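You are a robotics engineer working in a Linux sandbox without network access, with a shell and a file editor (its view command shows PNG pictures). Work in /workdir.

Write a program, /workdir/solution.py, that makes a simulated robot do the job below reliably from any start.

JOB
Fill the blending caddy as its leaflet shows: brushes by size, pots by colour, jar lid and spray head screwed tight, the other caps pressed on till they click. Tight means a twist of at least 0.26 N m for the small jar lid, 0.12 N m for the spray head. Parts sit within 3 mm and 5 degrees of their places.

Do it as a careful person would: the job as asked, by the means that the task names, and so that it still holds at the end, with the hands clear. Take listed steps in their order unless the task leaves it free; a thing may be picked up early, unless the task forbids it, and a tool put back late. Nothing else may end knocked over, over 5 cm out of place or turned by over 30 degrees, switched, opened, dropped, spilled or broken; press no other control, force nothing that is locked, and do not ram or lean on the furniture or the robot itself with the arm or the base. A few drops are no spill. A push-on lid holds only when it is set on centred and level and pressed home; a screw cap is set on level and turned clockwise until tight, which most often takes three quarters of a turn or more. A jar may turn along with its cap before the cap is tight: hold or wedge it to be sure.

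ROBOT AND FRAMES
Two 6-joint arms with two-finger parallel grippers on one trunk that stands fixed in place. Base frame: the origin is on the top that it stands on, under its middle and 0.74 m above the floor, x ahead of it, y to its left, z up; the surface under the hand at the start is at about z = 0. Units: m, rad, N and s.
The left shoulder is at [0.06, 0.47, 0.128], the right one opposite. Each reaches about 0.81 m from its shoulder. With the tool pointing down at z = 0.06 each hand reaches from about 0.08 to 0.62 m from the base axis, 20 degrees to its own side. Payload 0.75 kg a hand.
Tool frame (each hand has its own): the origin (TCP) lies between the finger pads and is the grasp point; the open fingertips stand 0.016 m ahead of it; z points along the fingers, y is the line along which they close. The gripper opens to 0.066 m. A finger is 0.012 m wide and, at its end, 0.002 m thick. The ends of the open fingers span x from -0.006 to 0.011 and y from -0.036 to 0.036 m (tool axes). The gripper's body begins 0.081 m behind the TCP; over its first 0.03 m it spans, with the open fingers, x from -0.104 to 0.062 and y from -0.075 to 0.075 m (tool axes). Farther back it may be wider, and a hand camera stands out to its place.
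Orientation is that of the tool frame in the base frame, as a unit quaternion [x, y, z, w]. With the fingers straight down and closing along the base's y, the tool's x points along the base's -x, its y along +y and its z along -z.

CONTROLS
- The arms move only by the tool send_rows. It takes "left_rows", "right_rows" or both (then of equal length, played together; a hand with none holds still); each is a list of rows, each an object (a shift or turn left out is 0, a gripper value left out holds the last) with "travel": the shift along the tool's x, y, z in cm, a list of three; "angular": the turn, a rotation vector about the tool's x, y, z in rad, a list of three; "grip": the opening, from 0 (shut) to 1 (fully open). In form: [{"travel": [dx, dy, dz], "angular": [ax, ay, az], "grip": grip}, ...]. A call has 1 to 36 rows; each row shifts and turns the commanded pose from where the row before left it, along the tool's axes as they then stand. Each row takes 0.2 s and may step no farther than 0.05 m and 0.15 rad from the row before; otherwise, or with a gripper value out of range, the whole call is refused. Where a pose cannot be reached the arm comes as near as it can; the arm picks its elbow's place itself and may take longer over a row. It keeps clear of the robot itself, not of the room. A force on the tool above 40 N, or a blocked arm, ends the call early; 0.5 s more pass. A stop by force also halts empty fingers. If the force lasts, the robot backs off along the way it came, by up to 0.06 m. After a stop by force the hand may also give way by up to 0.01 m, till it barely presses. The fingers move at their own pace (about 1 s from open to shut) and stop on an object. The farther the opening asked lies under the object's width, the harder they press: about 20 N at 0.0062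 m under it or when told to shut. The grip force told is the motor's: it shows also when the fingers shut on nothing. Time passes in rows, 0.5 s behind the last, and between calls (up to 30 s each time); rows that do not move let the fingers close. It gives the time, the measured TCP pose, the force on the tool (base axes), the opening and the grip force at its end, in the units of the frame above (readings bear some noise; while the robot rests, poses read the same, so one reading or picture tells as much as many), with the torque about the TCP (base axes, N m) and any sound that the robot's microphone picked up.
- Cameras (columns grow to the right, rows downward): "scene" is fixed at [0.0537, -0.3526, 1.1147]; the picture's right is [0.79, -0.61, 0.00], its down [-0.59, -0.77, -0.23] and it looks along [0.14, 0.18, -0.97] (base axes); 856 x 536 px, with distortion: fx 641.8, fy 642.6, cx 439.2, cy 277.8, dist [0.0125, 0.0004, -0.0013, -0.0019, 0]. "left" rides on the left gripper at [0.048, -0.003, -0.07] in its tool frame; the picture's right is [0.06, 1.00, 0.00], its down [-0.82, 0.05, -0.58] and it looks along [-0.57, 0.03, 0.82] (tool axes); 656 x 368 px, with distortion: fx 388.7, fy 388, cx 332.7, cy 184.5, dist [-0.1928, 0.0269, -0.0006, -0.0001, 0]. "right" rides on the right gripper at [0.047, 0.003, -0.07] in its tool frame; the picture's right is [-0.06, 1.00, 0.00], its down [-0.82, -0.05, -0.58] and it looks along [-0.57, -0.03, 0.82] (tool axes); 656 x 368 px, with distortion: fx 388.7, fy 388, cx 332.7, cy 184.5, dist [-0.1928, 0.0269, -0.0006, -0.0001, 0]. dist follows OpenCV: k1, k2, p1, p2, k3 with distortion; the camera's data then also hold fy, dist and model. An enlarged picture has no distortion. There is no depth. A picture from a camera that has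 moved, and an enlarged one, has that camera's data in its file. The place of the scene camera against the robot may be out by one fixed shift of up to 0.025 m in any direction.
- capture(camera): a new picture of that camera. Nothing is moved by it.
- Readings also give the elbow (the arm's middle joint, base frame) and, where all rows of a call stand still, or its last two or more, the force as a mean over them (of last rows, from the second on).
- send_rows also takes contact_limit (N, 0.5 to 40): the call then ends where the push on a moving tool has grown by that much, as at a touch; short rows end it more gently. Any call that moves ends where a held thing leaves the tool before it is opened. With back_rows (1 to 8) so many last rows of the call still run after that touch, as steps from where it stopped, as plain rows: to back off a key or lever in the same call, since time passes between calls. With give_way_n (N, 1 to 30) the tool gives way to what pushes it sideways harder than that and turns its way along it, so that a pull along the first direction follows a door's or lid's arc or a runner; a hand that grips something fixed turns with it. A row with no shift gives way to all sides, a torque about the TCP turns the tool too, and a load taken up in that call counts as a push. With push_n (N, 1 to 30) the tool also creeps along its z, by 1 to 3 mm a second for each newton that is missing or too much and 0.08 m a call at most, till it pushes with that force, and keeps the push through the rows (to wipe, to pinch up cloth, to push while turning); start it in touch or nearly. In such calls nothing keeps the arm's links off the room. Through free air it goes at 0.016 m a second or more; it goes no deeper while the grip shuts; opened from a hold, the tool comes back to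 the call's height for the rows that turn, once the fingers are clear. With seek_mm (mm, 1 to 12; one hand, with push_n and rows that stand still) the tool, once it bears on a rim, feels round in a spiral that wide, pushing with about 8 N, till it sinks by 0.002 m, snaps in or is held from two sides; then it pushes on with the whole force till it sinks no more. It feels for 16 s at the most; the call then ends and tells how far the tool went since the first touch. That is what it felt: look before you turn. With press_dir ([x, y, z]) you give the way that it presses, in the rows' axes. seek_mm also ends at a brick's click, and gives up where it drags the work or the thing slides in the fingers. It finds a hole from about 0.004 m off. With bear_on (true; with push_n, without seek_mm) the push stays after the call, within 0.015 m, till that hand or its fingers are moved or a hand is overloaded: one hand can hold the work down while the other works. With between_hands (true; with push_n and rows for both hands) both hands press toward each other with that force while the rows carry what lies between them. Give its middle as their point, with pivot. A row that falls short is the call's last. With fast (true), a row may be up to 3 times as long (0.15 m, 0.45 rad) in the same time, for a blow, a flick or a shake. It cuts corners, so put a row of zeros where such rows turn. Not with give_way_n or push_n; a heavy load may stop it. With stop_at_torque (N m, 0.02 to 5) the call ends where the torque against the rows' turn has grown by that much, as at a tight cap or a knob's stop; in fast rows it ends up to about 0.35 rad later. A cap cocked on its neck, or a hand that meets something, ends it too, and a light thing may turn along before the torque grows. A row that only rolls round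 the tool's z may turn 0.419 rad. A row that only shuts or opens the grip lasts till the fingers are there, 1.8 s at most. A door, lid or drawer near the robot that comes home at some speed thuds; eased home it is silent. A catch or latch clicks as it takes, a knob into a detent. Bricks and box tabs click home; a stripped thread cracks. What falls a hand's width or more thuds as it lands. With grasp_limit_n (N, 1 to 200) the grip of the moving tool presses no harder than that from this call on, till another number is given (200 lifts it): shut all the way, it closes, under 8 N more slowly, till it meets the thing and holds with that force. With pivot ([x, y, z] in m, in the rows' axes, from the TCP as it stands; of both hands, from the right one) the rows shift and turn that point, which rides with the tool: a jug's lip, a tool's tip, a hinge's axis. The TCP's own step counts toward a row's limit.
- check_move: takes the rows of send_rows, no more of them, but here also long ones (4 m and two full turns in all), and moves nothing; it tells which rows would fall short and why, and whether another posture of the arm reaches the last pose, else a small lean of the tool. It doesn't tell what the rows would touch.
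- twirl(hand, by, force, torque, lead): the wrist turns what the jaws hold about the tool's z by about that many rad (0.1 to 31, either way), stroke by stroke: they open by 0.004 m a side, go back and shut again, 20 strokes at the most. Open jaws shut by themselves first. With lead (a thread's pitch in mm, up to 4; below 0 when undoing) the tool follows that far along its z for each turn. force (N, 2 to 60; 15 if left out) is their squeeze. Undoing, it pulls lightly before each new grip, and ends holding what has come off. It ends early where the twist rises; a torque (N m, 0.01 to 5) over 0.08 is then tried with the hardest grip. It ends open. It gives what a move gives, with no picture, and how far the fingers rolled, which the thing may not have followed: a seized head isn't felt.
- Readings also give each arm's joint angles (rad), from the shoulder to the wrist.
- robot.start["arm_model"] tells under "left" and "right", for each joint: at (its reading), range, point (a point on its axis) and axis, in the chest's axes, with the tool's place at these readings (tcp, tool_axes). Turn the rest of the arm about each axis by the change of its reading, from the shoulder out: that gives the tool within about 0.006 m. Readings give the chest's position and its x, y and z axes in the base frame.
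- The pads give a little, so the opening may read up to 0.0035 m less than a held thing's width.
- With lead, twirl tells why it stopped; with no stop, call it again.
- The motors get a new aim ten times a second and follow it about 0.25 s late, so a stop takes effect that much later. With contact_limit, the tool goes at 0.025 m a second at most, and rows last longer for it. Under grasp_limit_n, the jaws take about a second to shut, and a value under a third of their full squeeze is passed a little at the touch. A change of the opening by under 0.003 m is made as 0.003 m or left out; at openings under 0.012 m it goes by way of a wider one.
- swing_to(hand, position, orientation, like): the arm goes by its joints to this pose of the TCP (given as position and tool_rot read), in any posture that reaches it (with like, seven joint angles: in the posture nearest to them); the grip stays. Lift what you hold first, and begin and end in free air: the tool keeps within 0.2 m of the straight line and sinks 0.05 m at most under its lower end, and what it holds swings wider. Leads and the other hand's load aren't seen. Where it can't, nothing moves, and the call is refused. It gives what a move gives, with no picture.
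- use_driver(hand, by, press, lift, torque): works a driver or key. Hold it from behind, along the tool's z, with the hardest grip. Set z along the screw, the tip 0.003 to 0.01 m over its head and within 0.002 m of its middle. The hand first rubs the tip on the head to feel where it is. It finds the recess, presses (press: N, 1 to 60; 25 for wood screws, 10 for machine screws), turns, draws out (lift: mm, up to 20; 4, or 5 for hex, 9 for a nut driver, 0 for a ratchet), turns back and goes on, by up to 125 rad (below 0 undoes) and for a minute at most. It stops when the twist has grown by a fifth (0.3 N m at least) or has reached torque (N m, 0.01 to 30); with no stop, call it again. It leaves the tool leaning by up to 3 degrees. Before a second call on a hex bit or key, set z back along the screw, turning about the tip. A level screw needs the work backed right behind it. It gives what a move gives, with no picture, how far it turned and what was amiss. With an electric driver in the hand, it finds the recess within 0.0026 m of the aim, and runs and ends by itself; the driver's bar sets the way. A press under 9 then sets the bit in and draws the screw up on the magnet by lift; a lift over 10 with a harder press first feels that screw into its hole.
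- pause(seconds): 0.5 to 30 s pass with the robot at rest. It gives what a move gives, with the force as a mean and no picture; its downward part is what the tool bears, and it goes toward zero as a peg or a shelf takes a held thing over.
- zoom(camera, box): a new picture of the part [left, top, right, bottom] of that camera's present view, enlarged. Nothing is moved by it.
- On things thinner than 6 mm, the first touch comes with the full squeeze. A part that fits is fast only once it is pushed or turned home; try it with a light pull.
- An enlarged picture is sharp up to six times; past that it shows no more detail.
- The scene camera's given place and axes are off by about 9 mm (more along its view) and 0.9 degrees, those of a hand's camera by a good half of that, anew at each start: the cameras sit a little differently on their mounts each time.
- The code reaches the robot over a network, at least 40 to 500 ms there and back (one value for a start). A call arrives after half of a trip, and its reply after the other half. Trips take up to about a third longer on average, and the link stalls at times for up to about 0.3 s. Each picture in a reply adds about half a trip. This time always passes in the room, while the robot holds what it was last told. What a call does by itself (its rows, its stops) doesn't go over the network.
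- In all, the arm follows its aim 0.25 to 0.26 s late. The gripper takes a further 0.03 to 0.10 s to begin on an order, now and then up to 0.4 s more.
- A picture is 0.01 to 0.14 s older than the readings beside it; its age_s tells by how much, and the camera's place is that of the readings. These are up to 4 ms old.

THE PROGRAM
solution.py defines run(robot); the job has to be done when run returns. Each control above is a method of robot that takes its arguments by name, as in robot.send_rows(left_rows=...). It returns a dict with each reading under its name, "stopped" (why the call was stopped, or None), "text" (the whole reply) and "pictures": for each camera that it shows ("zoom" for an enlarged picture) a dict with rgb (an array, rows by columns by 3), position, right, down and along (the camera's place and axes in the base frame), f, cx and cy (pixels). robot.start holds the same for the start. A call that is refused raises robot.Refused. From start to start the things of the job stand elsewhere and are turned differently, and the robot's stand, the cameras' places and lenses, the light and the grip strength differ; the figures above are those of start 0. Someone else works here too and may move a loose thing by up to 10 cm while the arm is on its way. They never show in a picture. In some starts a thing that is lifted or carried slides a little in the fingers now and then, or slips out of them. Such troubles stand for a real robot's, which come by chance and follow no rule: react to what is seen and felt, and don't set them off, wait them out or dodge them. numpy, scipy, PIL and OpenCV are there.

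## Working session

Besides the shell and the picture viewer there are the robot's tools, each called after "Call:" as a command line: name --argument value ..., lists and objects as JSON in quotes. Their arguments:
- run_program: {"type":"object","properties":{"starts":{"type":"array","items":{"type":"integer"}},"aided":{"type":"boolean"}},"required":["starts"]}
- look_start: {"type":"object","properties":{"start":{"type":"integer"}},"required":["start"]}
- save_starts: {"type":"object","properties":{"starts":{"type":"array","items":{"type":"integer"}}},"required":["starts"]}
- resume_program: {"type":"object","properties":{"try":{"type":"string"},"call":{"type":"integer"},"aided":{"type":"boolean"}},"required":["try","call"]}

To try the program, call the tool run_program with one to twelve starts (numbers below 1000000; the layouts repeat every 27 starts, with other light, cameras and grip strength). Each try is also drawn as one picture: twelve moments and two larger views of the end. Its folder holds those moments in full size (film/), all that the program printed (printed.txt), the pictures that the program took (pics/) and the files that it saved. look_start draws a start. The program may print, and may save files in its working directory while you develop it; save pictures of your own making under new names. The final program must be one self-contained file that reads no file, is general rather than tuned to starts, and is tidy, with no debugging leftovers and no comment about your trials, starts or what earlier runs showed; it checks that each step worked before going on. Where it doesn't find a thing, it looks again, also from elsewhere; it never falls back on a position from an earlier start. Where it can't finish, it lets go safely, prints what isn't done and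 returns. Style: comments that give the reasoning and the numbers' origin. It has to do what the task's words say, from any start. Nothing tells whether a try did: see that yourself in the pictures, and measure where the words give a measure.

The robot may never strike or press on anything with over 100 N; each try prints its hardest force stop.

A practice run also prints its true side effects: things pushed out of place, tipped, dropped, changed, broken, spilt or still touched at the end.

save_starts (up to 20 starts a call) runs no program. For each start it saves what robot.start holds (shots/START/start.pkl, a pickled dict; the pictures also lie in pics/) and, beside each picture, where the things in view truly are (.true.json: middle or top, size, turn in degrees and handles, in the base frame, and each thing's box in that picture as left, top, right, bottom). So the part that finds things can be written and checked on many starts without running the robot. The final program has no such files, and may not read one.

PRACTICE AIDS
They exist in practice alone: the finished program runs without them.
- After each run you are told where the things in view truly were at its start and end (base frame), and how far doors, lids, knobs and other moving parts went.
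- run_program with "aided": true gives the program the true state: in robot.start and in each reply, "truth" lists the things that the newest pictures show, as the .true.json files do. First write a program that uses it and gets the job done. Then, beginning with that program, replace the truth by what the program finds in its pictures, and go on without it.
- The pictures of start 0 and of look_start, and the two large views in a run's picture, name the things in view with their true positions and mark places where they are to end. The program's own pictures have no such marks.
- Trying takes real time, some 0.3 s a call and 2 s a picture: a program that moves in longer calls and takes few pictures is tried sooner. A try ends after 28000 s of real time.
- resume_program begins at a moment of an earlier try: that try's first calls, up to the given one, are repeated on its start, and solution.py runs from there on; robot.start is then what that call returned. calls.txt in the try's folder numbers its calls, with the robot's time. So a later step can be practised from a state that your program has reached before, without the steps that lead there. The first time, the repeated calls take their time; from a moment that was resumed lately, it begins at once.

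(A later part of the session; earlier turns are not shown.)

```bash
cd /workdir; cat src/70_cell.py
```

```text
# ------------------------------------------------------------------------------------------------
# The workplace: both arms, what is known about the table, and ways to look at it
# ------------------------------------------------------------------------------------------------

DOWN = turn(1, np.pi)    # fingers down, closing along y, the camera on the side of the shoulder
SWING = 18 * DEG         # how far the long bridge has to be free to swing, should it slip in the fingers


class Workplace:
    def __init__(self, robot):
        self.robot = robot
        self.left, self.right = self.arms = Arm(robot, 'left'), Arm(robot, 'right')
        self.caddy = None
        self.jostled = False    # whether the caddy may have been moved since it was last seen
        self.wall = -0.615      # y of the wall on the right, at its nearest until it has been seen
        self.back_wall = 0.68   # and x of the wall ahead
        # The two leaflets, as near as they may stand until they have been seen.
        self.leaflets = list(shift([[0.46, -0.26, 0], [0.46, -0.6, 0], [0.52, 0.46, 0]]) @ turn(1, LEAFLET.LEAN))
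        self.parts = leaflet_parts()
        self.block = Part('block', BLOCK)
        self.stocked = False    # whether the arms are calibrated and the things on the table found
        self.clutter = None     # points on whatever else lies on the table
        self.views = []         # the survey pictures
        self.sightings = []
        self.random = np.random.default_rng(0)

    def other(self, arm):
        return self.left if arm is self.right else self.right

    def furniture(self):
        """The fixed things in the arms' way: the walls with the towel rail, and the robot's mast and
        arm bases. Those are 15 to 20 mm larger than they look, since the robot stops that far from itself."""
        world = np.eye(4)
        solids = [box(world, [-1, -1.5, -1], [1.5, self.wall, 1]), box(world, [self.back_wall, -1.5, -1], [1.5, 1.5, 1]),
                  rod([0.005, self.wall + 0.07, 0.366], [-0.5, self.wall + 0.07, 0.366], 0.01),
                  rod([0, 0, 0], [0, 0, 0.08], 0.07), rod([0, 0, 0.03], [-0.15, 0, 0.55], 0.045),
                  rod([-0.11, 0, 0.56], [-0.11, 0, 0.78], 0.09)]
        for arm in self.arms:
            solids += [box(arm.shoulder, [-0.2, -0.125, -0.128], [0, 0.125, -0.045]),
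                       Solid(arm.shoulder @ shift(-0.087 * Z), [0.119, 0.119, 0.042], True),
                       Solid(arm.shoulder, [0.085, 0.085, 0.065], True)]
        return solids + [solid.at(pose) for pose in self.leaflets for solid in LEAFLET.bulk]

    def things(self, *without):
        """The caddy and the parts that stand or lie somewhere."""
        solids = [solid.at(self.caddy) for solid in CADDY.bulk] if CADDY not in without else []
        return solids + [solid for part in (self.block, *self.parts.values()) if part not in without for solid in part.solids()]

    def obstacles(self, arm, *without):
        solids = self.furniture() + arm_solids(self.other(arm))
        if not self.stocked:
            # Until the parts are found, the whole table counts as covered up to the tallest of them.
            return solids + [box(np.eye(4), [-0.1, -0.8, 0], [0.7, 0.8, 0.115])]
        return solids + self.things(*without)

    def laden_space(self, part, hold, grasp, pose):
        """The room for an arm with a part in its hand. What is open at the top has to stay upright."""
        swings = about(PAD, turn(1, [-SWING, 0, SWING] if part.shape is BRIDGE else [0]))
        cargo = np.vstack([solid.at(swung @ grasp).balls() for solid in part.shape.bulk for swung in swings])
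        upright = part.shape in (*VESSELS, BRIDGE) and pose[2, 2] > 0.9
        return Space(hold.arm, self.obstacles(hold.arm, part), hold.width, cargo, grasp[:3, 2] if upright else None)

    def space(self, arm, opening=0):
        """The room for an arm as it is, or with its fingers opened farther."""
        if arm.held is None:
            return Space(arm, self.obstacles(arm), max(arm.opening, opening))
        return self.laden_space(arm.held, arm.hold, arm.grasp, arm.tool @ arm.grasp)

    def seat_of(self, part):
        return self.caddy @ part.seat

    def move_caddy(self, pose):
        for part in self.parts.values():
            if part.seated and part.pose is not None:
                part.pose = pose @ inverse(self.caddy) @ part.pose
        self.caddy = pose

    @contextlib.contextmanager
    def imagined(self, poses=(), parked=None):
        """For planning: some parts elsewhere, or an arm out of the way."""
        poses = dict(poses)
        before = {part: part.pose for part in poses}, parked and parked.readings
        for part, pose in poses.items():
            part.pose = pose
        if parked:
            parked.readings = self.parking(parked) - parked.offsets
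        try:
            yield
        finally:
            for part, pose in before[0].items():
                part.pose = pose
            if parked:
                parked.readings = before[1]

    def go(self, arm, angles, opening=None):
        """Take an arm through free air to a posture."""
        margin = 0.012 if self.stocked else 0.025
        arm.follow(*self.space(arm, opening or 0).route(arm.angles, angles, margin), opening=opening)

    def parking(self, arm):
        """Out of the other arm's way, in front of its own shoulder."""
        return arm.angles_for(shift([0.34, 0.48 if arm is self.left else -0.46, 0.34]) @ DOWN)

    def park(self, arm):
        if span(arm.angles, self.parking(arm)) > 0.05:
            self.go(arm, self.parking(arm))

    def picture(self, arm):
        return View(self.robot.capture(camera=arm.name)['pictures'][arm.name], arm)

    def close_up(self, view, point, radius):
        """An enlarged picture of what lies round a point near the middle of the last view."""
        pixel, depth = view.pixels(point)
        corners = np.clip(pixel + np.outer([-1, 1], view.focal * radius / depth), 0, view.size)
        return View(self.robot.zoom(camera=view.arm.name, box=corners.ravel().tolist())['pictures']['zoom'], view.arm)

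    def viewpoints(self, arm, targets, distances, tilts):
        """Random free postures that aim the arm's camera at one of some points, from within a range
        of distances and of tilts from plumb (deg)."""
        distance, tilt, side, roll = self.random.uniform([distances[0], tilts[0], 0, 0],
                                                         [distances[1], tilts[1], 360, 360], (4000, 4)).T
        cameras = (shift(self.random.choice(targets, len(side))) @ turn(2, side * DEG) @ turn(1, np.pi - tilt * DEG)
                   @ turn(2, roll * DEG) @ shift(-distance[:, None] * Z))
        angles = arm.angles_for(cameras @ inverse(arm.mount))
        with self.imagined(parked=self.other(arm)):
            free = self.space(arm, FULL_OPENING).room(angles) > 0.028
        return angles[free & (arm.ease(angles) > 0.3) & (cameras[:, 0, 3] > 0)]

    def tour(self, arm, postures):
        """Pictures from these postures, the nearest first. Open fingers hide the least."""
        postures = list(postures)
        if postures:
            self.park(self.other(arm))
        while postures:
            try:
                self.go(arm, postures.pop(np.argmin(span(np.array(postures), arm.angles))), FULL_OPENING)
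            except Trouble as trouble:
                print(f'A picture is left out: {trouble}.')
            else:
                yield self.picture(arm)

    def outlooks(self, targets, distances, tilts):
        """Viewpoints of both arms: whose they are, the postures, the rays from the targets to the
        camera, and which targets are in its picture."""
        found = []
        for arm in self.arms:
            postures = self.viewpoints(arm, targets, distances, tilts)
            cameras, arm.lens.pose = arm.tool_at(postures) @ arm.mount, np.eye(4)
            found.append((np.full(len(postures), arm), postures, cameras[:, None, :3, 3] - targets,
                          arm.lens.shows(arm.lens.pixels(moved(inverse(cameras), targets))[0])))
        return (np.concatenate(column) for column in zip(*found))

    def visit(self, arms, postures):
        views = [view for arm in self.arms for view in self.tour(arm, postures[arms == arm])]
        if not views:
            raise Trouble('no camera gets a view')
        return views

    def look_over(self, places, count, distances):
        """Pictures that together show these places as often and as closely as so many can."""
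        arms, postures, rays, shown = self.outlooks(places, distances, (0, 45))
        worth = shown * np.minimum(distances[0] * rays[..., 2] / length(rays) ** 2, 0.8)
        need, chosen = np.ones(len(places)), []
        for _ in range(min(count, len(postures))):
            chosen.append(np.argmax(worth @ need))
            need *= 1 - 0.8 * worth[chosen[-1]]
            worth[span(postures, postures[chosen[-1]]) < 0.06] = 0
        return self.visit(arms[chosen], postures[chosen])

    def look_round(self, parts, count):
        """Pictures that show some standing parts clearly, from sides as unlike each other as can be."""
        points = np.vstack([moved(part.pose, np.outer([0.3, 0.65, 1], part.shape.top * Z)) for part in parts])
        arms, postures, rays, shown = self.outlooks(points, (0.2, 0.32), (30, 70))
        shown &= ~hidden(points, points + rays, self.things(*parts))
        worth, sides, chosen = shown / np.sqrt(length(rays)), unit(rays[..., :2]), []
        for _ in range(min(count, len(postures))):
            chosen.append(worth.sum(1).argmax())
            worth *= 1 - 0.9 * shown[chosen[-1]] * np.sum(sides * sides[chosen[-1]], -1) ** 2
        return self.visit(arms[chosen], postures[chosen])

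    def look_down_on(self, point):
        """A picture from about straight over a point, by the arm that gets there most easily."""
        arms, postures, _, _ = self.outlooks(point[None], (0.15, 0.2), (0, 8))
        best = np.argsort([span(posture, arm.angles) - arm.ease(posture) for arm, posture in zip(arms, postures)])[:1]
        return self.visit(arms[best], postures[best])[0]

    def survey(self):
        """Pictures of the whole table from above, leaving out where the arms and the leaflet stand."""
        places = grid(*(np.arange(low + 0.04, high, 0.04) for low, high in zip(*TABLE)), [0])
        x, y, _ = places.T
        return self.look_over(places[((x > 0.16) | (abs(y) < 0.36)) & ((x < 0.56) | (y > -0.3))], 24, (0.3, 0.42))

    def calibrate(self):
        """Look at the caddy from many postures of each arm, and work out how the readings are off."""
        self.views = self.survey()
        for arm in self.arms:
            # For finding edges, the bright end of the pictures will do as the table's colour.
            arm.white = np.percentile([view.rgb[::8, ::8] for view in self.views if view.arm is arm], 80, (0, 1, 2))
        guesses = sorted(((*search_caddy(view), view) for view in self.views), key=lambda guess: -guess[0])
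        for _, self.caddy, view in guesses:
            if self.note(view, 0.036):
                break
        else:
            raise Trouble('the caddy is not in sight')
        others = [other for other in self.views if other is not view]
        for arm, count in ((self.right, 11), (self.left, 7)):
            for distance, tilt in ((0.3, 48), (0.34, 54), (0.38, 58), (0.46, 66)):    # from as near as the arm gets
                pool = self.viewpoints(arm, self.caddy[None, :3, 3], (0.21, distance), (0, tilt))
                if len(pool) > 2 * count:
                    break
            # Postures as unlike each other as can be.
            chosen = list(pool[np.argsort(span(pool, arm.angles))[:1]])
            while len(chosen) < min(count, len(pool)):
                apart = length((pool[:, None] - np.array(chosen)) * [2, 1.5, 1.5, 1, 1.5, 0.5]).min(1)
                chosen.append(pool[apart.argmax()])
            for view in self.tour(arm, chosen):
                self.views.append(view)
                self.note(view, 0.144 if sum(one.arm is arm for one in self.sightings) < 3 else 0.048)
        for view in others:
            view.place()
            self.note(view, 0.024)
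        for view in self.views:
            view.place()
        for arm in self.arms:
            arm.white = table_colour([view for view in self.views if view.arm is arm], self.caddy)

    def note(self, view, slack):
        """Add a picture to the calibration if it shows the caddy, with the camera's aim off by up to slack."""
        fit = sight_caddy(view, self.caddy, slack)
        if fit is not None:
            self.sightings.append(Sighting(view, fit))
            self.caddy = adjust(self.arms, self.sightings, self.caddy)
        return fit is not None

    def identify(self, relief, parts, bar=0.25):
        """Give some parts the poses at which they match best; no two share a place. It tells which were found."""
        caddy, others = CADDY.bulk[0].at(self.caddy), self.furniture() + self.things(CADDY, *parts)
        off_caddy = relief.beside([caddy], 5 * MM)
        floors = [(0, off_caddy & relief.beside(others, 5 * MM), 16),
                  (CADDY.TOP, ~off_caddy & relief.beside(others, CADDY.TOP + 5 * MM), 4)]
        guesses = {shape: [guess for height, allowed, count in floors
                           for attitudes in [shape.attitudes] + (shape.falls if self.stocked else [])
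                           for guess in relief.guesses(shape, shift(height * Z) @ attitudes, allowed, count)]
                   for shape in {part.shape for part in parts}}
        candidates, found = [], []
        for part in parts:
            poses = likeliest(relief.views, part, guesses[part.shape])
            if part.shape is SPRAY_HEAD and self.block.pose is not None:
                poses.append(self.block.pose @ shift(BLOCK.top * Z))
            if isinstance(part.shape, Brush) and self.parts['bridge'].seated:
                stands = self.seat_of(part) @ Brush.stands
                poses.append(stands[likeness(relief.views, part, stands).argmax()])
            if part.pose is not None:
                poses.append(part.pose)
            candidates += [(*match(relief.views, part, pose, self.things(*parts)), part) for pose in poses]
        for merit, pose, part in sorted(candidates, key=lambda one: -(one[0] or 0)):
            if (merit or 0) > bar and part not in found:
                solids = [solid.at(pose) for solid in part.shape.bulk]
                if not any(overlap(solids, other.solids()) for other in found):
                    part.pose, part.lost = pose, False
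                    found.append(part)
        return found

    def take_stock(self):
        """Find the leaflets and all parts in the survey pictures."""
        right, left = find_leaflet(self.views, -0.6, -0.27), find_leaflet(self.views, 0.43, 0.6)
        # The left one is out of the survey's sight if it stands farther left than 0.57 m.
        self.leaflets = (self.leaflets[:2] if right is None else [right]) + [
            shift([0.52, 0.57, 0]) @ turn(1, LEAFLET.LEAN) if left is None else left]
        # Their lower edges are at least 0.2 m from the wall behind them.
        self.back_wall = max([self.back_wall] + [pose[0, 3] + 0.2 for pose in (right, left) if pose is not None])
        relief, nearest, self.wall = Relief(self.views, *TABLE), self.wall, TABLE[0][1]
        self.identify(relief, [self.block])
        found = self.identify(relief, list(self.parts.values()))
        # The brushes' rack stands by the wall, the last one's middle at least 0.035 m from it.
        self.wall = relief.wall(min([nearest] + [spot(part.pose, 0.11 * Z)[1] - 0.035 for part in self.parts.values()
                                                 if isinstance(part.shape, Brush) and not part.lost]))
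        # Little of the rack shows between the brushes, so their own places stand for it.
        rack = [solid.balls()[:, :2] for part in found if isinstance(part.shape, Brush) for solid in part.solids()]
        self.clutter = np.vstack([relief.clutter(self.things())] + rack)
        self.stocked = True
        self.find_mouth(found)

    def review(self, views, low, high, bar):
        """Find the lost parts on a piece of the table. The others there are checked first: they may
        have been moved too, and must not be mistaken for the lost ones."""
        loose = [part for part in self.parts.values() if not part.seated]
        for part in loose:
            if not part.lost and np.all((part.pose[:2, 3] > low) & (part.pose[:2, 3] < high)):
                merit, _ = match(views, part, part.pose, self.things(part))
                part.lost = merit is not None and merit < 0.25
        self.find_mouth(self.identify(Relief(views, low, high), [part for part in loose if part.lost], bar))

    def search(self, part):
        """Look for a part round where it was last, and then all over the table."""
        if part.pose is not None:
            centre = spot(part.pose, part.shape.top / 2 * Z) * [1, 1, 0]
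            views = self.look_over(centre + grid(*[np.linspace(-0.11, 0.11, 7)] * 2, [0]), 8, (0.25, 0.38))
            self.review(views, centre[:2] - 0.16, centre[:2] + 0.16, 0.3)
        if part.lost:
            # Another part may have been taken for it, so all are told apart anew.
            for other in self.parts.values():
                other.lost = not other.seated
            self.review(self.survey(), *TABLE, 0.25)
        if part.lost:
            raise Trouble(f'the {part.name} is nowhere to be seen')

    def fit_caddy(self, views, pose):
        """The caddy near a pose, with what stands in it."""
        carry = pose @ inverse(self.caddy)
        blockers = [solid.at(carry) if part.seated else solid for part in self.parts.values() for solid in part.solids()]
        return Fit(views, CADDY, pose, [1e-4, 1e-4, 0.02, 3 * MM, 3 * MM, 0.4 * MM], (10, 6, 4, 3, 2), blockers)

    def find_caddy(self):
        """Look whether the caddy is still where it was, and else within 0.15 m and 40 degrees of that."""
        centre = self.caddy[:3, 3] * [1, 1, 0]
        views = self.look_over(centre + grid(*[np.linspace(-0.15, 0.15, 7)] * 2, [0]), 5, (0.28, 0.4))
        fits = [self.fit_caddy(views, self.caddy)]
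        if fits[0].share < 0.6:
            relief = Relief(views, centre[:2] - 0.33, centre[:2] + 0.33)
            attitudes = turn(2, heading(self.caddy[:3, 0]) + np.arange(-40, 41, 1.5) * DEG)
            guesses = relief.guesses(CADDY, attitudes, length(relief.plan.cells - centre[:2]) < 0.15, 3)
            fits += [self.fit_caddy(views, pose) for _, pose in guesses]
        best = max(fits, key=lambda fit: fit.share)
        if best.share < 0.35:
            raise Trouble('the caddy is not in sight')
        self.move_caddy(best.pose)
        self.jostled = False

    def find_mouth(self, found):
        """The overcap looks the same both ways round from the side; seen along it, its mouth is dark."""
        part = self.parts['overcap']
        if part not in found:
            return
        middle = spot(part.pose, part.shape.top / 2 * Z)[None]
        arms, postures, rays, _ = self.outlooks(middle, (0.15, 0.3), (25, 55))
        rays = rays[:, 0]
        clear = ~hidden(middle + 0.01 * circle(4)[:, None], middle + rays, self.things(part)).any(0)
        best = np.argsort(-abs(unit(rays) @ part.pose[:3, 2]) - clear)[:1]
        poses = part.pose @ part.shape.doubles
        with contextlib.suppress(Trouble):
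            part.pose = poses[likeness(self.visit(arms[best], postures[best]), part, poses).argmax()]
```

```bash
cd /workdir; cat src/10_head.py src/20_arm.py
```

```text
"""Fill the blending caddy as its leaflet shows."""
import collections
import contextlib
import copy
import itertools

import cv2
import numpy as np
from scipy.linalg import block_diag
from scipy.optimize import least_squares
from scipy.spatial import cKDTree
from scipy.spatial.transform import Rotation

MM = 1e-3
DEG = np.pi / 180
X, Y, Z = np.eye(3)


class Trouble(Exception):
    """A step did not work out; the text says what was seen or felt."""


# ------------------------------------------------------------------------------------------------
# Poses are 4 x 4 matrices. Nearly everything takes stacks of them, so that many are tried at once.
# ------------------------------------------------------------------------------------------------

def shift(offset):
    offset = np.asarray(offset, float)
    pose = np.broadcast_to(np.eye(4), offset.shape[:-1] + (4, 4)).copy()
    pose[..., :3, 3] = offset
    return pose


def turn(axis, angle):
    """Turn about the x, y or z axis (axis = 0, 1, 2)."""
    angle = np.asarray(angle, float)
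    pose = shift(np.zeros(angle.shape + (3,)))
    a, b = (axis + 1) % 3, (axis + 2) % 3
    pose[..., a, a] = pose[..., b, b] = np.cos(angle)
    pose[..., b, a] = np.sin(angle)
    pose[..., a, b] = -np.sin(angle)
    return pose


def twist(vector):
    """Pose from a rotation vector followed by a shift (six numbers)."""
    vector = np.asarray(vector, float)
    pose = shift(vector[..., 3:])
    pose[..., :3, :3] = Rotation.from_rotvec(vector[..., :3].reshape(-1, 3)).as_matrix().reshape(
        vector.shape[:-1] + (3, 3))
    return pose


def untwist(pose):
    turns = Rotation.from_matrix(pose[..., :3, :3].reshape(-1, 3, 3)).as_rotvec()
    return np.concatenate([turns.reshape(pose.shape[:-2] + (3,)), pose[..., :3, 3]], -1)


def inverse(pose):
    back = np.zeros_like(pose)
    back[..., :3, :3] = np.swapaxes(pose[..., :3, :3], -1, -2)
    back[..., :3, 3] = -(back[..., :3, :3] @ pose[..., :3, 3:])[..., 0]
    back[..., 3, 3] = 1
    return back


def moved(pose, points):
    """Points (n x 3) carried by one pose or by each of a stack."""
    return points @ np.swapaxes(pose[..., :3, :3], -1, -2) + pose[..., None, :3, 3]


def spot(pose, point):
    return pose[..., :3, :3] @ np.asarray(point, float) + pose[..., :3, 3]


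def length(vector):
    return np.linalg.norm(vector, axis=-1)


def unit(vector):
    return vector / (length(vector)[..., None] + 1e-12)


def angle_between(a, b):
    return np.arctan2(length(np.cross(a, b)), np.sum(a * b, -1))


def swing(a, b):
    """The shortest turn that takes direction a to direction b."""
    vector = unit(np.cross(a, b)) * angle_between(a, b)[..., None]
    return twist(np.concatenate([vector, 0 * vector], -1))


def about(point, pose):
    """The same turn, made about a point."""
    return shift(point) @ pose @ shift(-np.asarray(point))


def heading(vector):
    return np.arctan2(vector[..., 1], vector[..., 0])


def wrapped(angle):
    return (angle + np.pi) % (2 * np.pi) - np.pi


def grid(*axes):
    """All combinations of the given values, one per row."""
    return np.stack(np.meshgrid(*axes, indexing='ij'), -1).reshape(-1, len(axes)).astype(float)


def circle(count):
    angles = np.arange(count) * 2 * np.pi / count
    return np.c_[np.cos(angles), np.sin(angles), 0 * angles]


# ------------------------------------------------------------------------------------------------
# The arms
# ------------------------------------------------------------------------------------------------

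# Link lengths and joint ranges of robot.start["arm_model"], for joint angles of zero with upper
# arm, forearm and hand all pointing up.
UPPER_ARM = np.array([0.05955, 0, 0.3])
FOREARM = 0.3
HAND = shift([0, 0, 0.1997]) @ twist([0, -0.0008, -0.0008, 0, 0, 0])
JOINT_LOW = np.array([-3.054, -1.815, 0.39, -3.054, 0.2, -3.054])   # elbow and wrist are kept bent one way
JOINT_HIGH = np.array([3.054, 1.221, 3.106, 3.054, 2.199, 3.054])
JOINT_RESERVE = 0.05    # the command leads a joint by up to 0.04 rad and has to stay in range too
FULL_OPENING = 0.066

# Mass (kg), link number and centre of the moving links, as published for this make of arm.
LINK_MASSES = [(0.79, 1, [0.02, 0, 0.2]), (0.74, 3, [0, 0, 0.16]),
               (0.115, 4, [0, 0, 0.04]), (0.6, 5, [-0.012, 0, 0.11])]
# How far each joint gives way per N m, and how far friction lets it trail its command (rad; at
# the shoulder more with the load). Measured by approaching poses from both sides.
GIVE = np.array([4.3, 2.7, 3.5, 11.5, 9.5, 38]) * 1e-3
FRICTION_LAG = np.array([4.5, 6, 7.3, 2.3, 2, 4.5]) * 1e-3
FRICTION_LAG_PER_LOAD = np.array([0, 0.85, 0, 0, 0, 0]) * 1e-3
MAX_ROWS = 36


def link_frames(angles):
    """The frame behind each of the six joints and that of the tool, from the shoulder."""
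    waist = turn(2, angles[..., 0])
    upper = waist @ turn(1, angles[..., 1])
    elbow = upper @ shift(UPPER_ARM) @ turn(1, angles[..., 2])
    fore = elbow @ turn(2, angles[..., 3])
    wrist = fore @ shift(FOREARM * Z) @ turn(1, angles[..., 4])
    roll = wrist @ turn(2, angles[..., 5])
    return np.stack([waist, upper, elbow, fore, wrist, roll, roll @ HAND], -3)


def joint_axes(frames):
    """A point on each joint's axis, and the axis."""
    axes = [frames[..., joint, :3, axis] for joint, axis in enumerate((2, 1, 1, 2, 1, 2))]
    return frames[..., :6, :3, 3], np.stack(axes, -2)


def joint_torques(frames, point, force, moment=0 * Z):
    """What a force at a point and a moment amount to at each joint."""
    pivots, axes = joint_axes(frames)
    return np.sum(axes * (np.cross(point[..., None, :] - pivots, force) + moment), -1)


def weight_torques(frames):
    return sum(joint_torques(frames, spot(frames[..., link, :, :], centre), -9.81 * mass * Z)
               * (np.arange(6) <= link) for mass, link, centre in LINK_MASSES)


def solve_angles(tool):
    """Joint angles, elbow up, for a tool pose from the shoulder; NaN where it is out of reach."""
    roll = tool @ inverse(HAND)
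    wrist = roll[..., :3, 3]
    upper, kink = length(UPPER_ARM), np.arctan2(UPPER_ARM[0], UPPER_ARM[2])
    cosine = (length(wrist) ** 2 - upper ** 2 - FOREARM ** 2) / (2 * upper * FOREARM)
    bend = np.arccos(np.clip(cosine, -1, 1))
    waist = heading(wrist)
    shoulder = (np.arctan2(length(wrist[..., :2]), wrist[..., 2]) - kink
                - np.arctan2(FOREARM * np.sin(bend), upper + FOREARM * np.cos(bend)))
    rest = inverse(turn(2, waist) @ turn(1, shoulder + bend + kink)) @ roll
    angles = np.stack([waist, shoulder, bend + kink, heading(rest[..., :3, 2]),
                       np.arccos(np.clip(rest[..., 2, 2], -1, 1)),
                       np.arctan2(rest[..., 2, 1], -rest[..., 2, 0])], -1)
    # Nearly stretched (under 0.35 rad of bend), the arm can no longer be steered along its length.
    return np.where(bend[..., None] > 0.35, angles, np.nan)


def span(a, b):
    """About how far the hand's outermost parts move between two postures, in metres."""
    return length((a - b) * [0.5, 0.5, 0.4, 0.22, 0.22, 0.11])


class Arm:
    """One arm, steered by its true joint angles.

    The motors' readings are off by constant angles, and the joints sag and trail their command.
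    Calibration gives the first, and the second is added to every command. What is left is a
    scatter of about 0.5 mm at the end of each move, which only short, guided steps get below.
    """

    # Expected size of what calibration finds: joint offsets, flexing per N m at shoulder and
    # elbow, the camera on its mount (turn, shift) and the arm on the table (turn, shift).
    SPREAD = np.r_[[0.04] * 6, [0.001] * 2, [0.008] * 3, [0.006] * 3, [0.002] * 3, [0.003] * 3]

    def __init__(self, robot, name):
        self.robot, self.name = robot, name
        side = 1 if name == 'left' else -1
        self.shoulder = shift([0.06, 0.47 * side, 0.128])
        self.signs = np.array([-side, 1, 1, -side, 1, -side])    # the left arm is a mirror image
        self.held = None            # the part in the fingers
        self.hold = None            # how it is meant to be held, while the fingers are at it
        self.origin = None          # where it was taken from
        self.first_grasp = None     # its pose in the tool frame when it was taken
        self.grasp = None           # and when it was last seen
        self.sent = None            # the commanded pose, which the rows are relative to
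        self.sides = np.zeros(6)    # the way each joint last moved
        self.trim = np.zeros(6)     # what the command lacked at the last fine move
        self.white = None           # the colour of the bare table in this arm's camera
        self.heard = ''             # the sounds since this was last cleared
        self.calibrate(np.zeros(len(self.SPREAD)))
        self.take_readings(robot.start)
        self.goal = self.angles
        picture = robot.start['pictures'][name]
        self.stated_mount = inverse(self.stated_tool(self.readings)) @ stated_camera(picture)
        self.lens = View(picture, self)    # to work out what the camera would show

    # -- geometry --

    def calibrate(self, errors):
        self.errors = errors
        self.offsets = errors[:6]
        self.flex = np.r_[0, errors[6:8], 0, 0, 0]
        self.mount_error = twist(errors[8:14])
        self.base = self.shoulder @ twist(errors[14:20])

    def true_angles(self, readings):
        angles = readings + self.offsets
        return angles + self.flex * weight_torques(link_frames(angles))

    def tool_at(self, angles):
        return self.base @ link_frames(angles)[..., 6, :, :]

    def stated_tool(self, readings):
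        return self.shoulder @ link_frames(readings)[..., 6, :, :]

    def in_range(self, angles):
        """Within the joints' ranges, with the wrist off the waist's axis, which it cannot be steered across."""
        readings, shoulder = angles - self.offsets, angles[..., 1]
        out = UPPER_ARM[0] * np.cos(shoulder) + UPPER_ARM[2] * np.sin(shoulder) + FOREARM * np.sin(shoulder + angles[..., 2])
        return np.all((readings > JOINT_LOW + JOINT_RESERVE) & (readings < JOINT_HIGH - JOINT_RESERVE), -1) & (out > 0.08)

    def angles_for(self, tool):
        """True joint angles for true tool poses; NaN where the arm cannot take them."""
        angles = solve_angles(inverse(self.base) @ tool)
        angles = wrapped(angles - self.offsets) + self.offsets
        return np.where(self.in_range(angles)[..., None], angles, np.nan)

    @property
    def angles(self):
        return self.true_angles(self.readings)

    @property
    def tool(self):
        return self.tool_at(self.angles)

    @property
    def mount(self):
        return self.stated_mount @ self.mount_error

    def cargo(self):
        return [] if self.held is None else [solid.at(self.tool @ self.grasp) for solid in self.held.shape.bulk]

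    def holds_its_width(self):
        """The pads give, so that the opening reads up to 3.5 mm less than the part is wide."""
        return max(self.hold.width - 5 * MM, 0.8 * MM) < self.opening < self.hold.width + 2 * MM

    # -- talking to the robot --

    def take_readings(self, reply):
        """Joint readings come in steps of 0.1 degree; the TCP's 0.1 mm steps sharpen them."""
        coarse = np.array(reply[self.name + '_joint angles'])[[0, 1, 3, 4, 5, 6]] * self.signs
        frames = self.shoulder @ link_frames(coarse)
        pivots, axes = joint_axes(frames)
        lever = np.cross(axes, frames[6, :3, 3] - pivots).T
        miss = np.array(reply[self.name + '_position']) - frames[6, :3, 3]
        self.readings = coarse + lever.T @ np.linalg.solve(lever @ lever.T + 0.06 ** 2 * np.eye(3), miss)
        self.opening = reply[self.name + '_gripper_width']
        self.moment = np.array(reply[self.name + '_moment'])
        self.heard += ' '.join(line for line in reply['text'].split('\n') if line.startswith('heard'))

    def commands(self, path, sides, load=None):
        """Motor commands that bring the joints to these angles and let the tool bear a load."""
        frames = link_frames(path)
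        weight = weight_torques(frames)
        torque = -weight
        if load is not None:
            torque = torque + joint_torques(frames, frames[..., 6, :3, 3], load[:3], load[3:])
        lag = sides * (FRICTION_LAG + FRICTION_LAG_PER_LOAD * abs(torque))
        return path - self.offsets - self.flex * weight + GIVE * torque + lag + self.trim

    def take_hold(self):
        """Command the pose that the arm is in. After a stop the commanded pose isn't known."""
        command = self.commands(self.angles, 0 * self.sides)
        pose = self.stated_tool(command)
        like = np.insert(command * self.signs, 2, 0)
        try:
            reply = self.robot.swing_to(hand=self.name, position=pose[:3, 3].tolist(), like=like.tolist(),
                                        orientation=Rotation.from_matrix(pose[:3, :3]).as_quat().tolist())
        except self.robot.Refused as refusal:
            raise Trouble(f'the {self.name} arm takes no command: {refusal}')
        self.sent = pose
        self.take_readings(reply)

    def send(self, commands, grips=None):
        """Send motor commands, one per row."""
        if self.sent is None:
            self.take_hold()
        self.send_poses(self.stated_tool(commands), grips)

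    def send_poses(self, poses, grips=None):
        """Send tool poses as the robot reckons them, in as many calls as it takes."""
        rows, last = [], self.sent
        for index, pose in enumerate(poses):
            step = untwist(inverse(last) @ pose)
            pieces = int(max(length(step[:3]) / 0.148, length(step[3:]) / 0.049)) + 1
            for piece in range(1, pieces + 1):
                part = untwist(inverse(twist(step * (piece - 1) / pieces)) @ twist(step * piece / pieces))
                rows.append({'travel': (part[3:] * 100).tolist(), 'angular': part[:3].tolist()})
                if grips is not None:
                    rows[-1]['grip'] = float(np.clip(grips[index] / FULL_OPENING, 0, 1))
            last = pose
        for first in range(0, len(rows), MAX_ROWS):
            self.sent = None
            reply = self.robot.send_rows(**{self.name + '_rows': rows[first:first + MAX_ROWS]})
            self.take_readings(reply)
            if reply['stopped']:
                raise Trouble(f'the {self.name} arm was stopped: {reply["stopped"]}')
        self.sent = last

    # -- moving --

    def timed(self, path, speed):
        """One set of angles per row along a path, starting and ending gently."""
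        steps = untwist(inverse(self.tool_at(path[:-1])) @ self.tool_at(path[1:]))
        rows = np.max([length(steps[:, 3:]) / 0.035, length(steps[:, :3]) / 0.135,
                       abs(np.diff(path, axis=0)).max(1) / 0.16], 0) / speed
        along = np.r_[0, np.cumsum(rows + 1e-9)]
        count = int(np.ceil(along[-1] + min(2, along[-1])))
        pace = np.minimum(np.minimum(np.arange(1, count + 1), np.arange(count, 0, -1)), 3)
        marks = np.cumsum(pace) / pace.sum() * along[-1]
        return np.stack([np.interp(marks, along, column) for column in path.T], 1)

    def follow(self, *legs, speed=1.0, opening=None, load=None, free=True):
        """Go along paths in joint space, slowing down between them. A free move has to arrive."""
        anchor = self.angles
        path = np.vstack([self.timed(leg, speed) for leg in legs])
        self.trim = self.trim * np.exp(-span(anchor, path[-1]) / 0.1)
        sides = []
        for angles in path:
            going = abs(angles - anchor) > 0.003    # less than that is within the scatter
            self.sides = np.where(going, np.sign(angles - anchor), self.sides)
            anchor = np.where(going, angles, anchor)
            sides.append(self.sides)
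        self.goal = path[-1]
        self.send(self.commands(path, np.array(sides), load), None if opening is None else [opening] * len(path))
        # Nearly stretched, the arm stops up to 0.02 m short of a posture by friction alone.
        if free and span(self.angles, self.goal) > 0.03:
            self.sent = None
            raise Trouble(f'the {self.name} arm fell short by {span(self.angles, self.goal):.3f} m')

    def guide(self, pose, touching=False, load=None):
        """One short step that also makes up for what the last one missed. It tells how far the
        tool stays above the pose. Where it may touch something, only a slow drift in height is made up for."""
        now, aim = self.angles, self.tool_at(self.goal)
        if touching:
            aim[2, 3] = np.clip(aim[2, 3], self.tool[2, 3] - 0.4 * MM, self.tool[2, 3] + 0.4 * MM)
        aim, goal = self.angles_for(np.array([aim, pose]))
        if np.isnan([aim, goal]).any():
            raise Trouble(f'the {self.name} arm is at the end of its reach')
        # Gain and ramp were tuned on the arm: they leave about 0.5 mm after four steps.
        self.trim = self.trim + 0.45 * (aim - now)
        self.sides = np.clip((goal - now) / 0.002, -1, 1)
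        self.goal = goal
        self.send(self.commands(goal[None], self.sides, load))
        return self.tool[2, 3] - pose[2, 3]

    def ease(self, angles):
        """1 for postures well within the arm's ranges, down to 0 where it is hard to steer."""
        readings = angles - self.offsets
        spare = np.minimum(readings - JOINT_LOW - [0, 0, 0.145, 0, 0, 0], JOINT_HIGH - readings)
        return np.clip(spare / [0.3, 0.3, 0.5, 0.3, 0.35, 0.3], 0, 1).min(-1)

    def line(self, *poses, start=None):
        """The joint path that takes the tool straight from pose to pose."""
        start = self.angles if start is None else start
        tools, last = [], self.tool_at(start)
        for pose in poses:
            step = untwist(inverse(last) @ pose)
            count = int(max(length(step[:3]) / 0.03, length(step[3:]) / 0.006)) + 1
            tools.append(last @ twist(np.arange(1, count + 1)[:, None] / count * step))
            last = pose
        path = np.vstack([start, self.angles_for(np.concatenate(tools))])
        if not abs(np.diff(path, axis=0)).max() < 0.35:
            raise Trouble(f'the {self.name} arm cannot go straight there')
        return path

    def seek(self):
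        """Let the tool feel round for a hole in a small spiral, pressing down lightly."""
        down = -self.tool[2, :3]
        reply = self.robot.send_rows(**{self.name + '_rows': [{}, {}]}, push_n=8, seek_mm=3, press_dir=down.tolist())
        self.take_readings(reply)
        self.sent, self.goal = None, self.angles

    def roll(self, angle):
        """Turn the last joint alone. It tells the moment against that turn, with the joint's friction."""
        if self.sent is None:
            self.take_hold()
        steps = np.linspace(0, angle, int(abs(angle) / 0.14) + 2)[1:]
        self.send_poses(self.sent @ turn(2, steps))
        self.goal = self.angles
        return -np.sign(angle) * self.moment @ self.stated_tool(self.readings)[:3, 2]

    def grip(self, opening):
        """Move the fingers only, and wait for them. Under a full squeeze a thin tube would read as nothing."""
        if self.sent is None:
            self.take_hold()
        row = {'grip': float(np.clip(opening / FULL_OPENING, 0, 1))}
        thin = opening == 0 and self.hold.width < 6 * MM
        reply = self.robot.send_rows(**{self.name + '_rows': [row]}, grasp_limit_n=12 if thin else 200)
        self.take_readings(reply)
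        if reply['stopped']:
            self.sent = None
```

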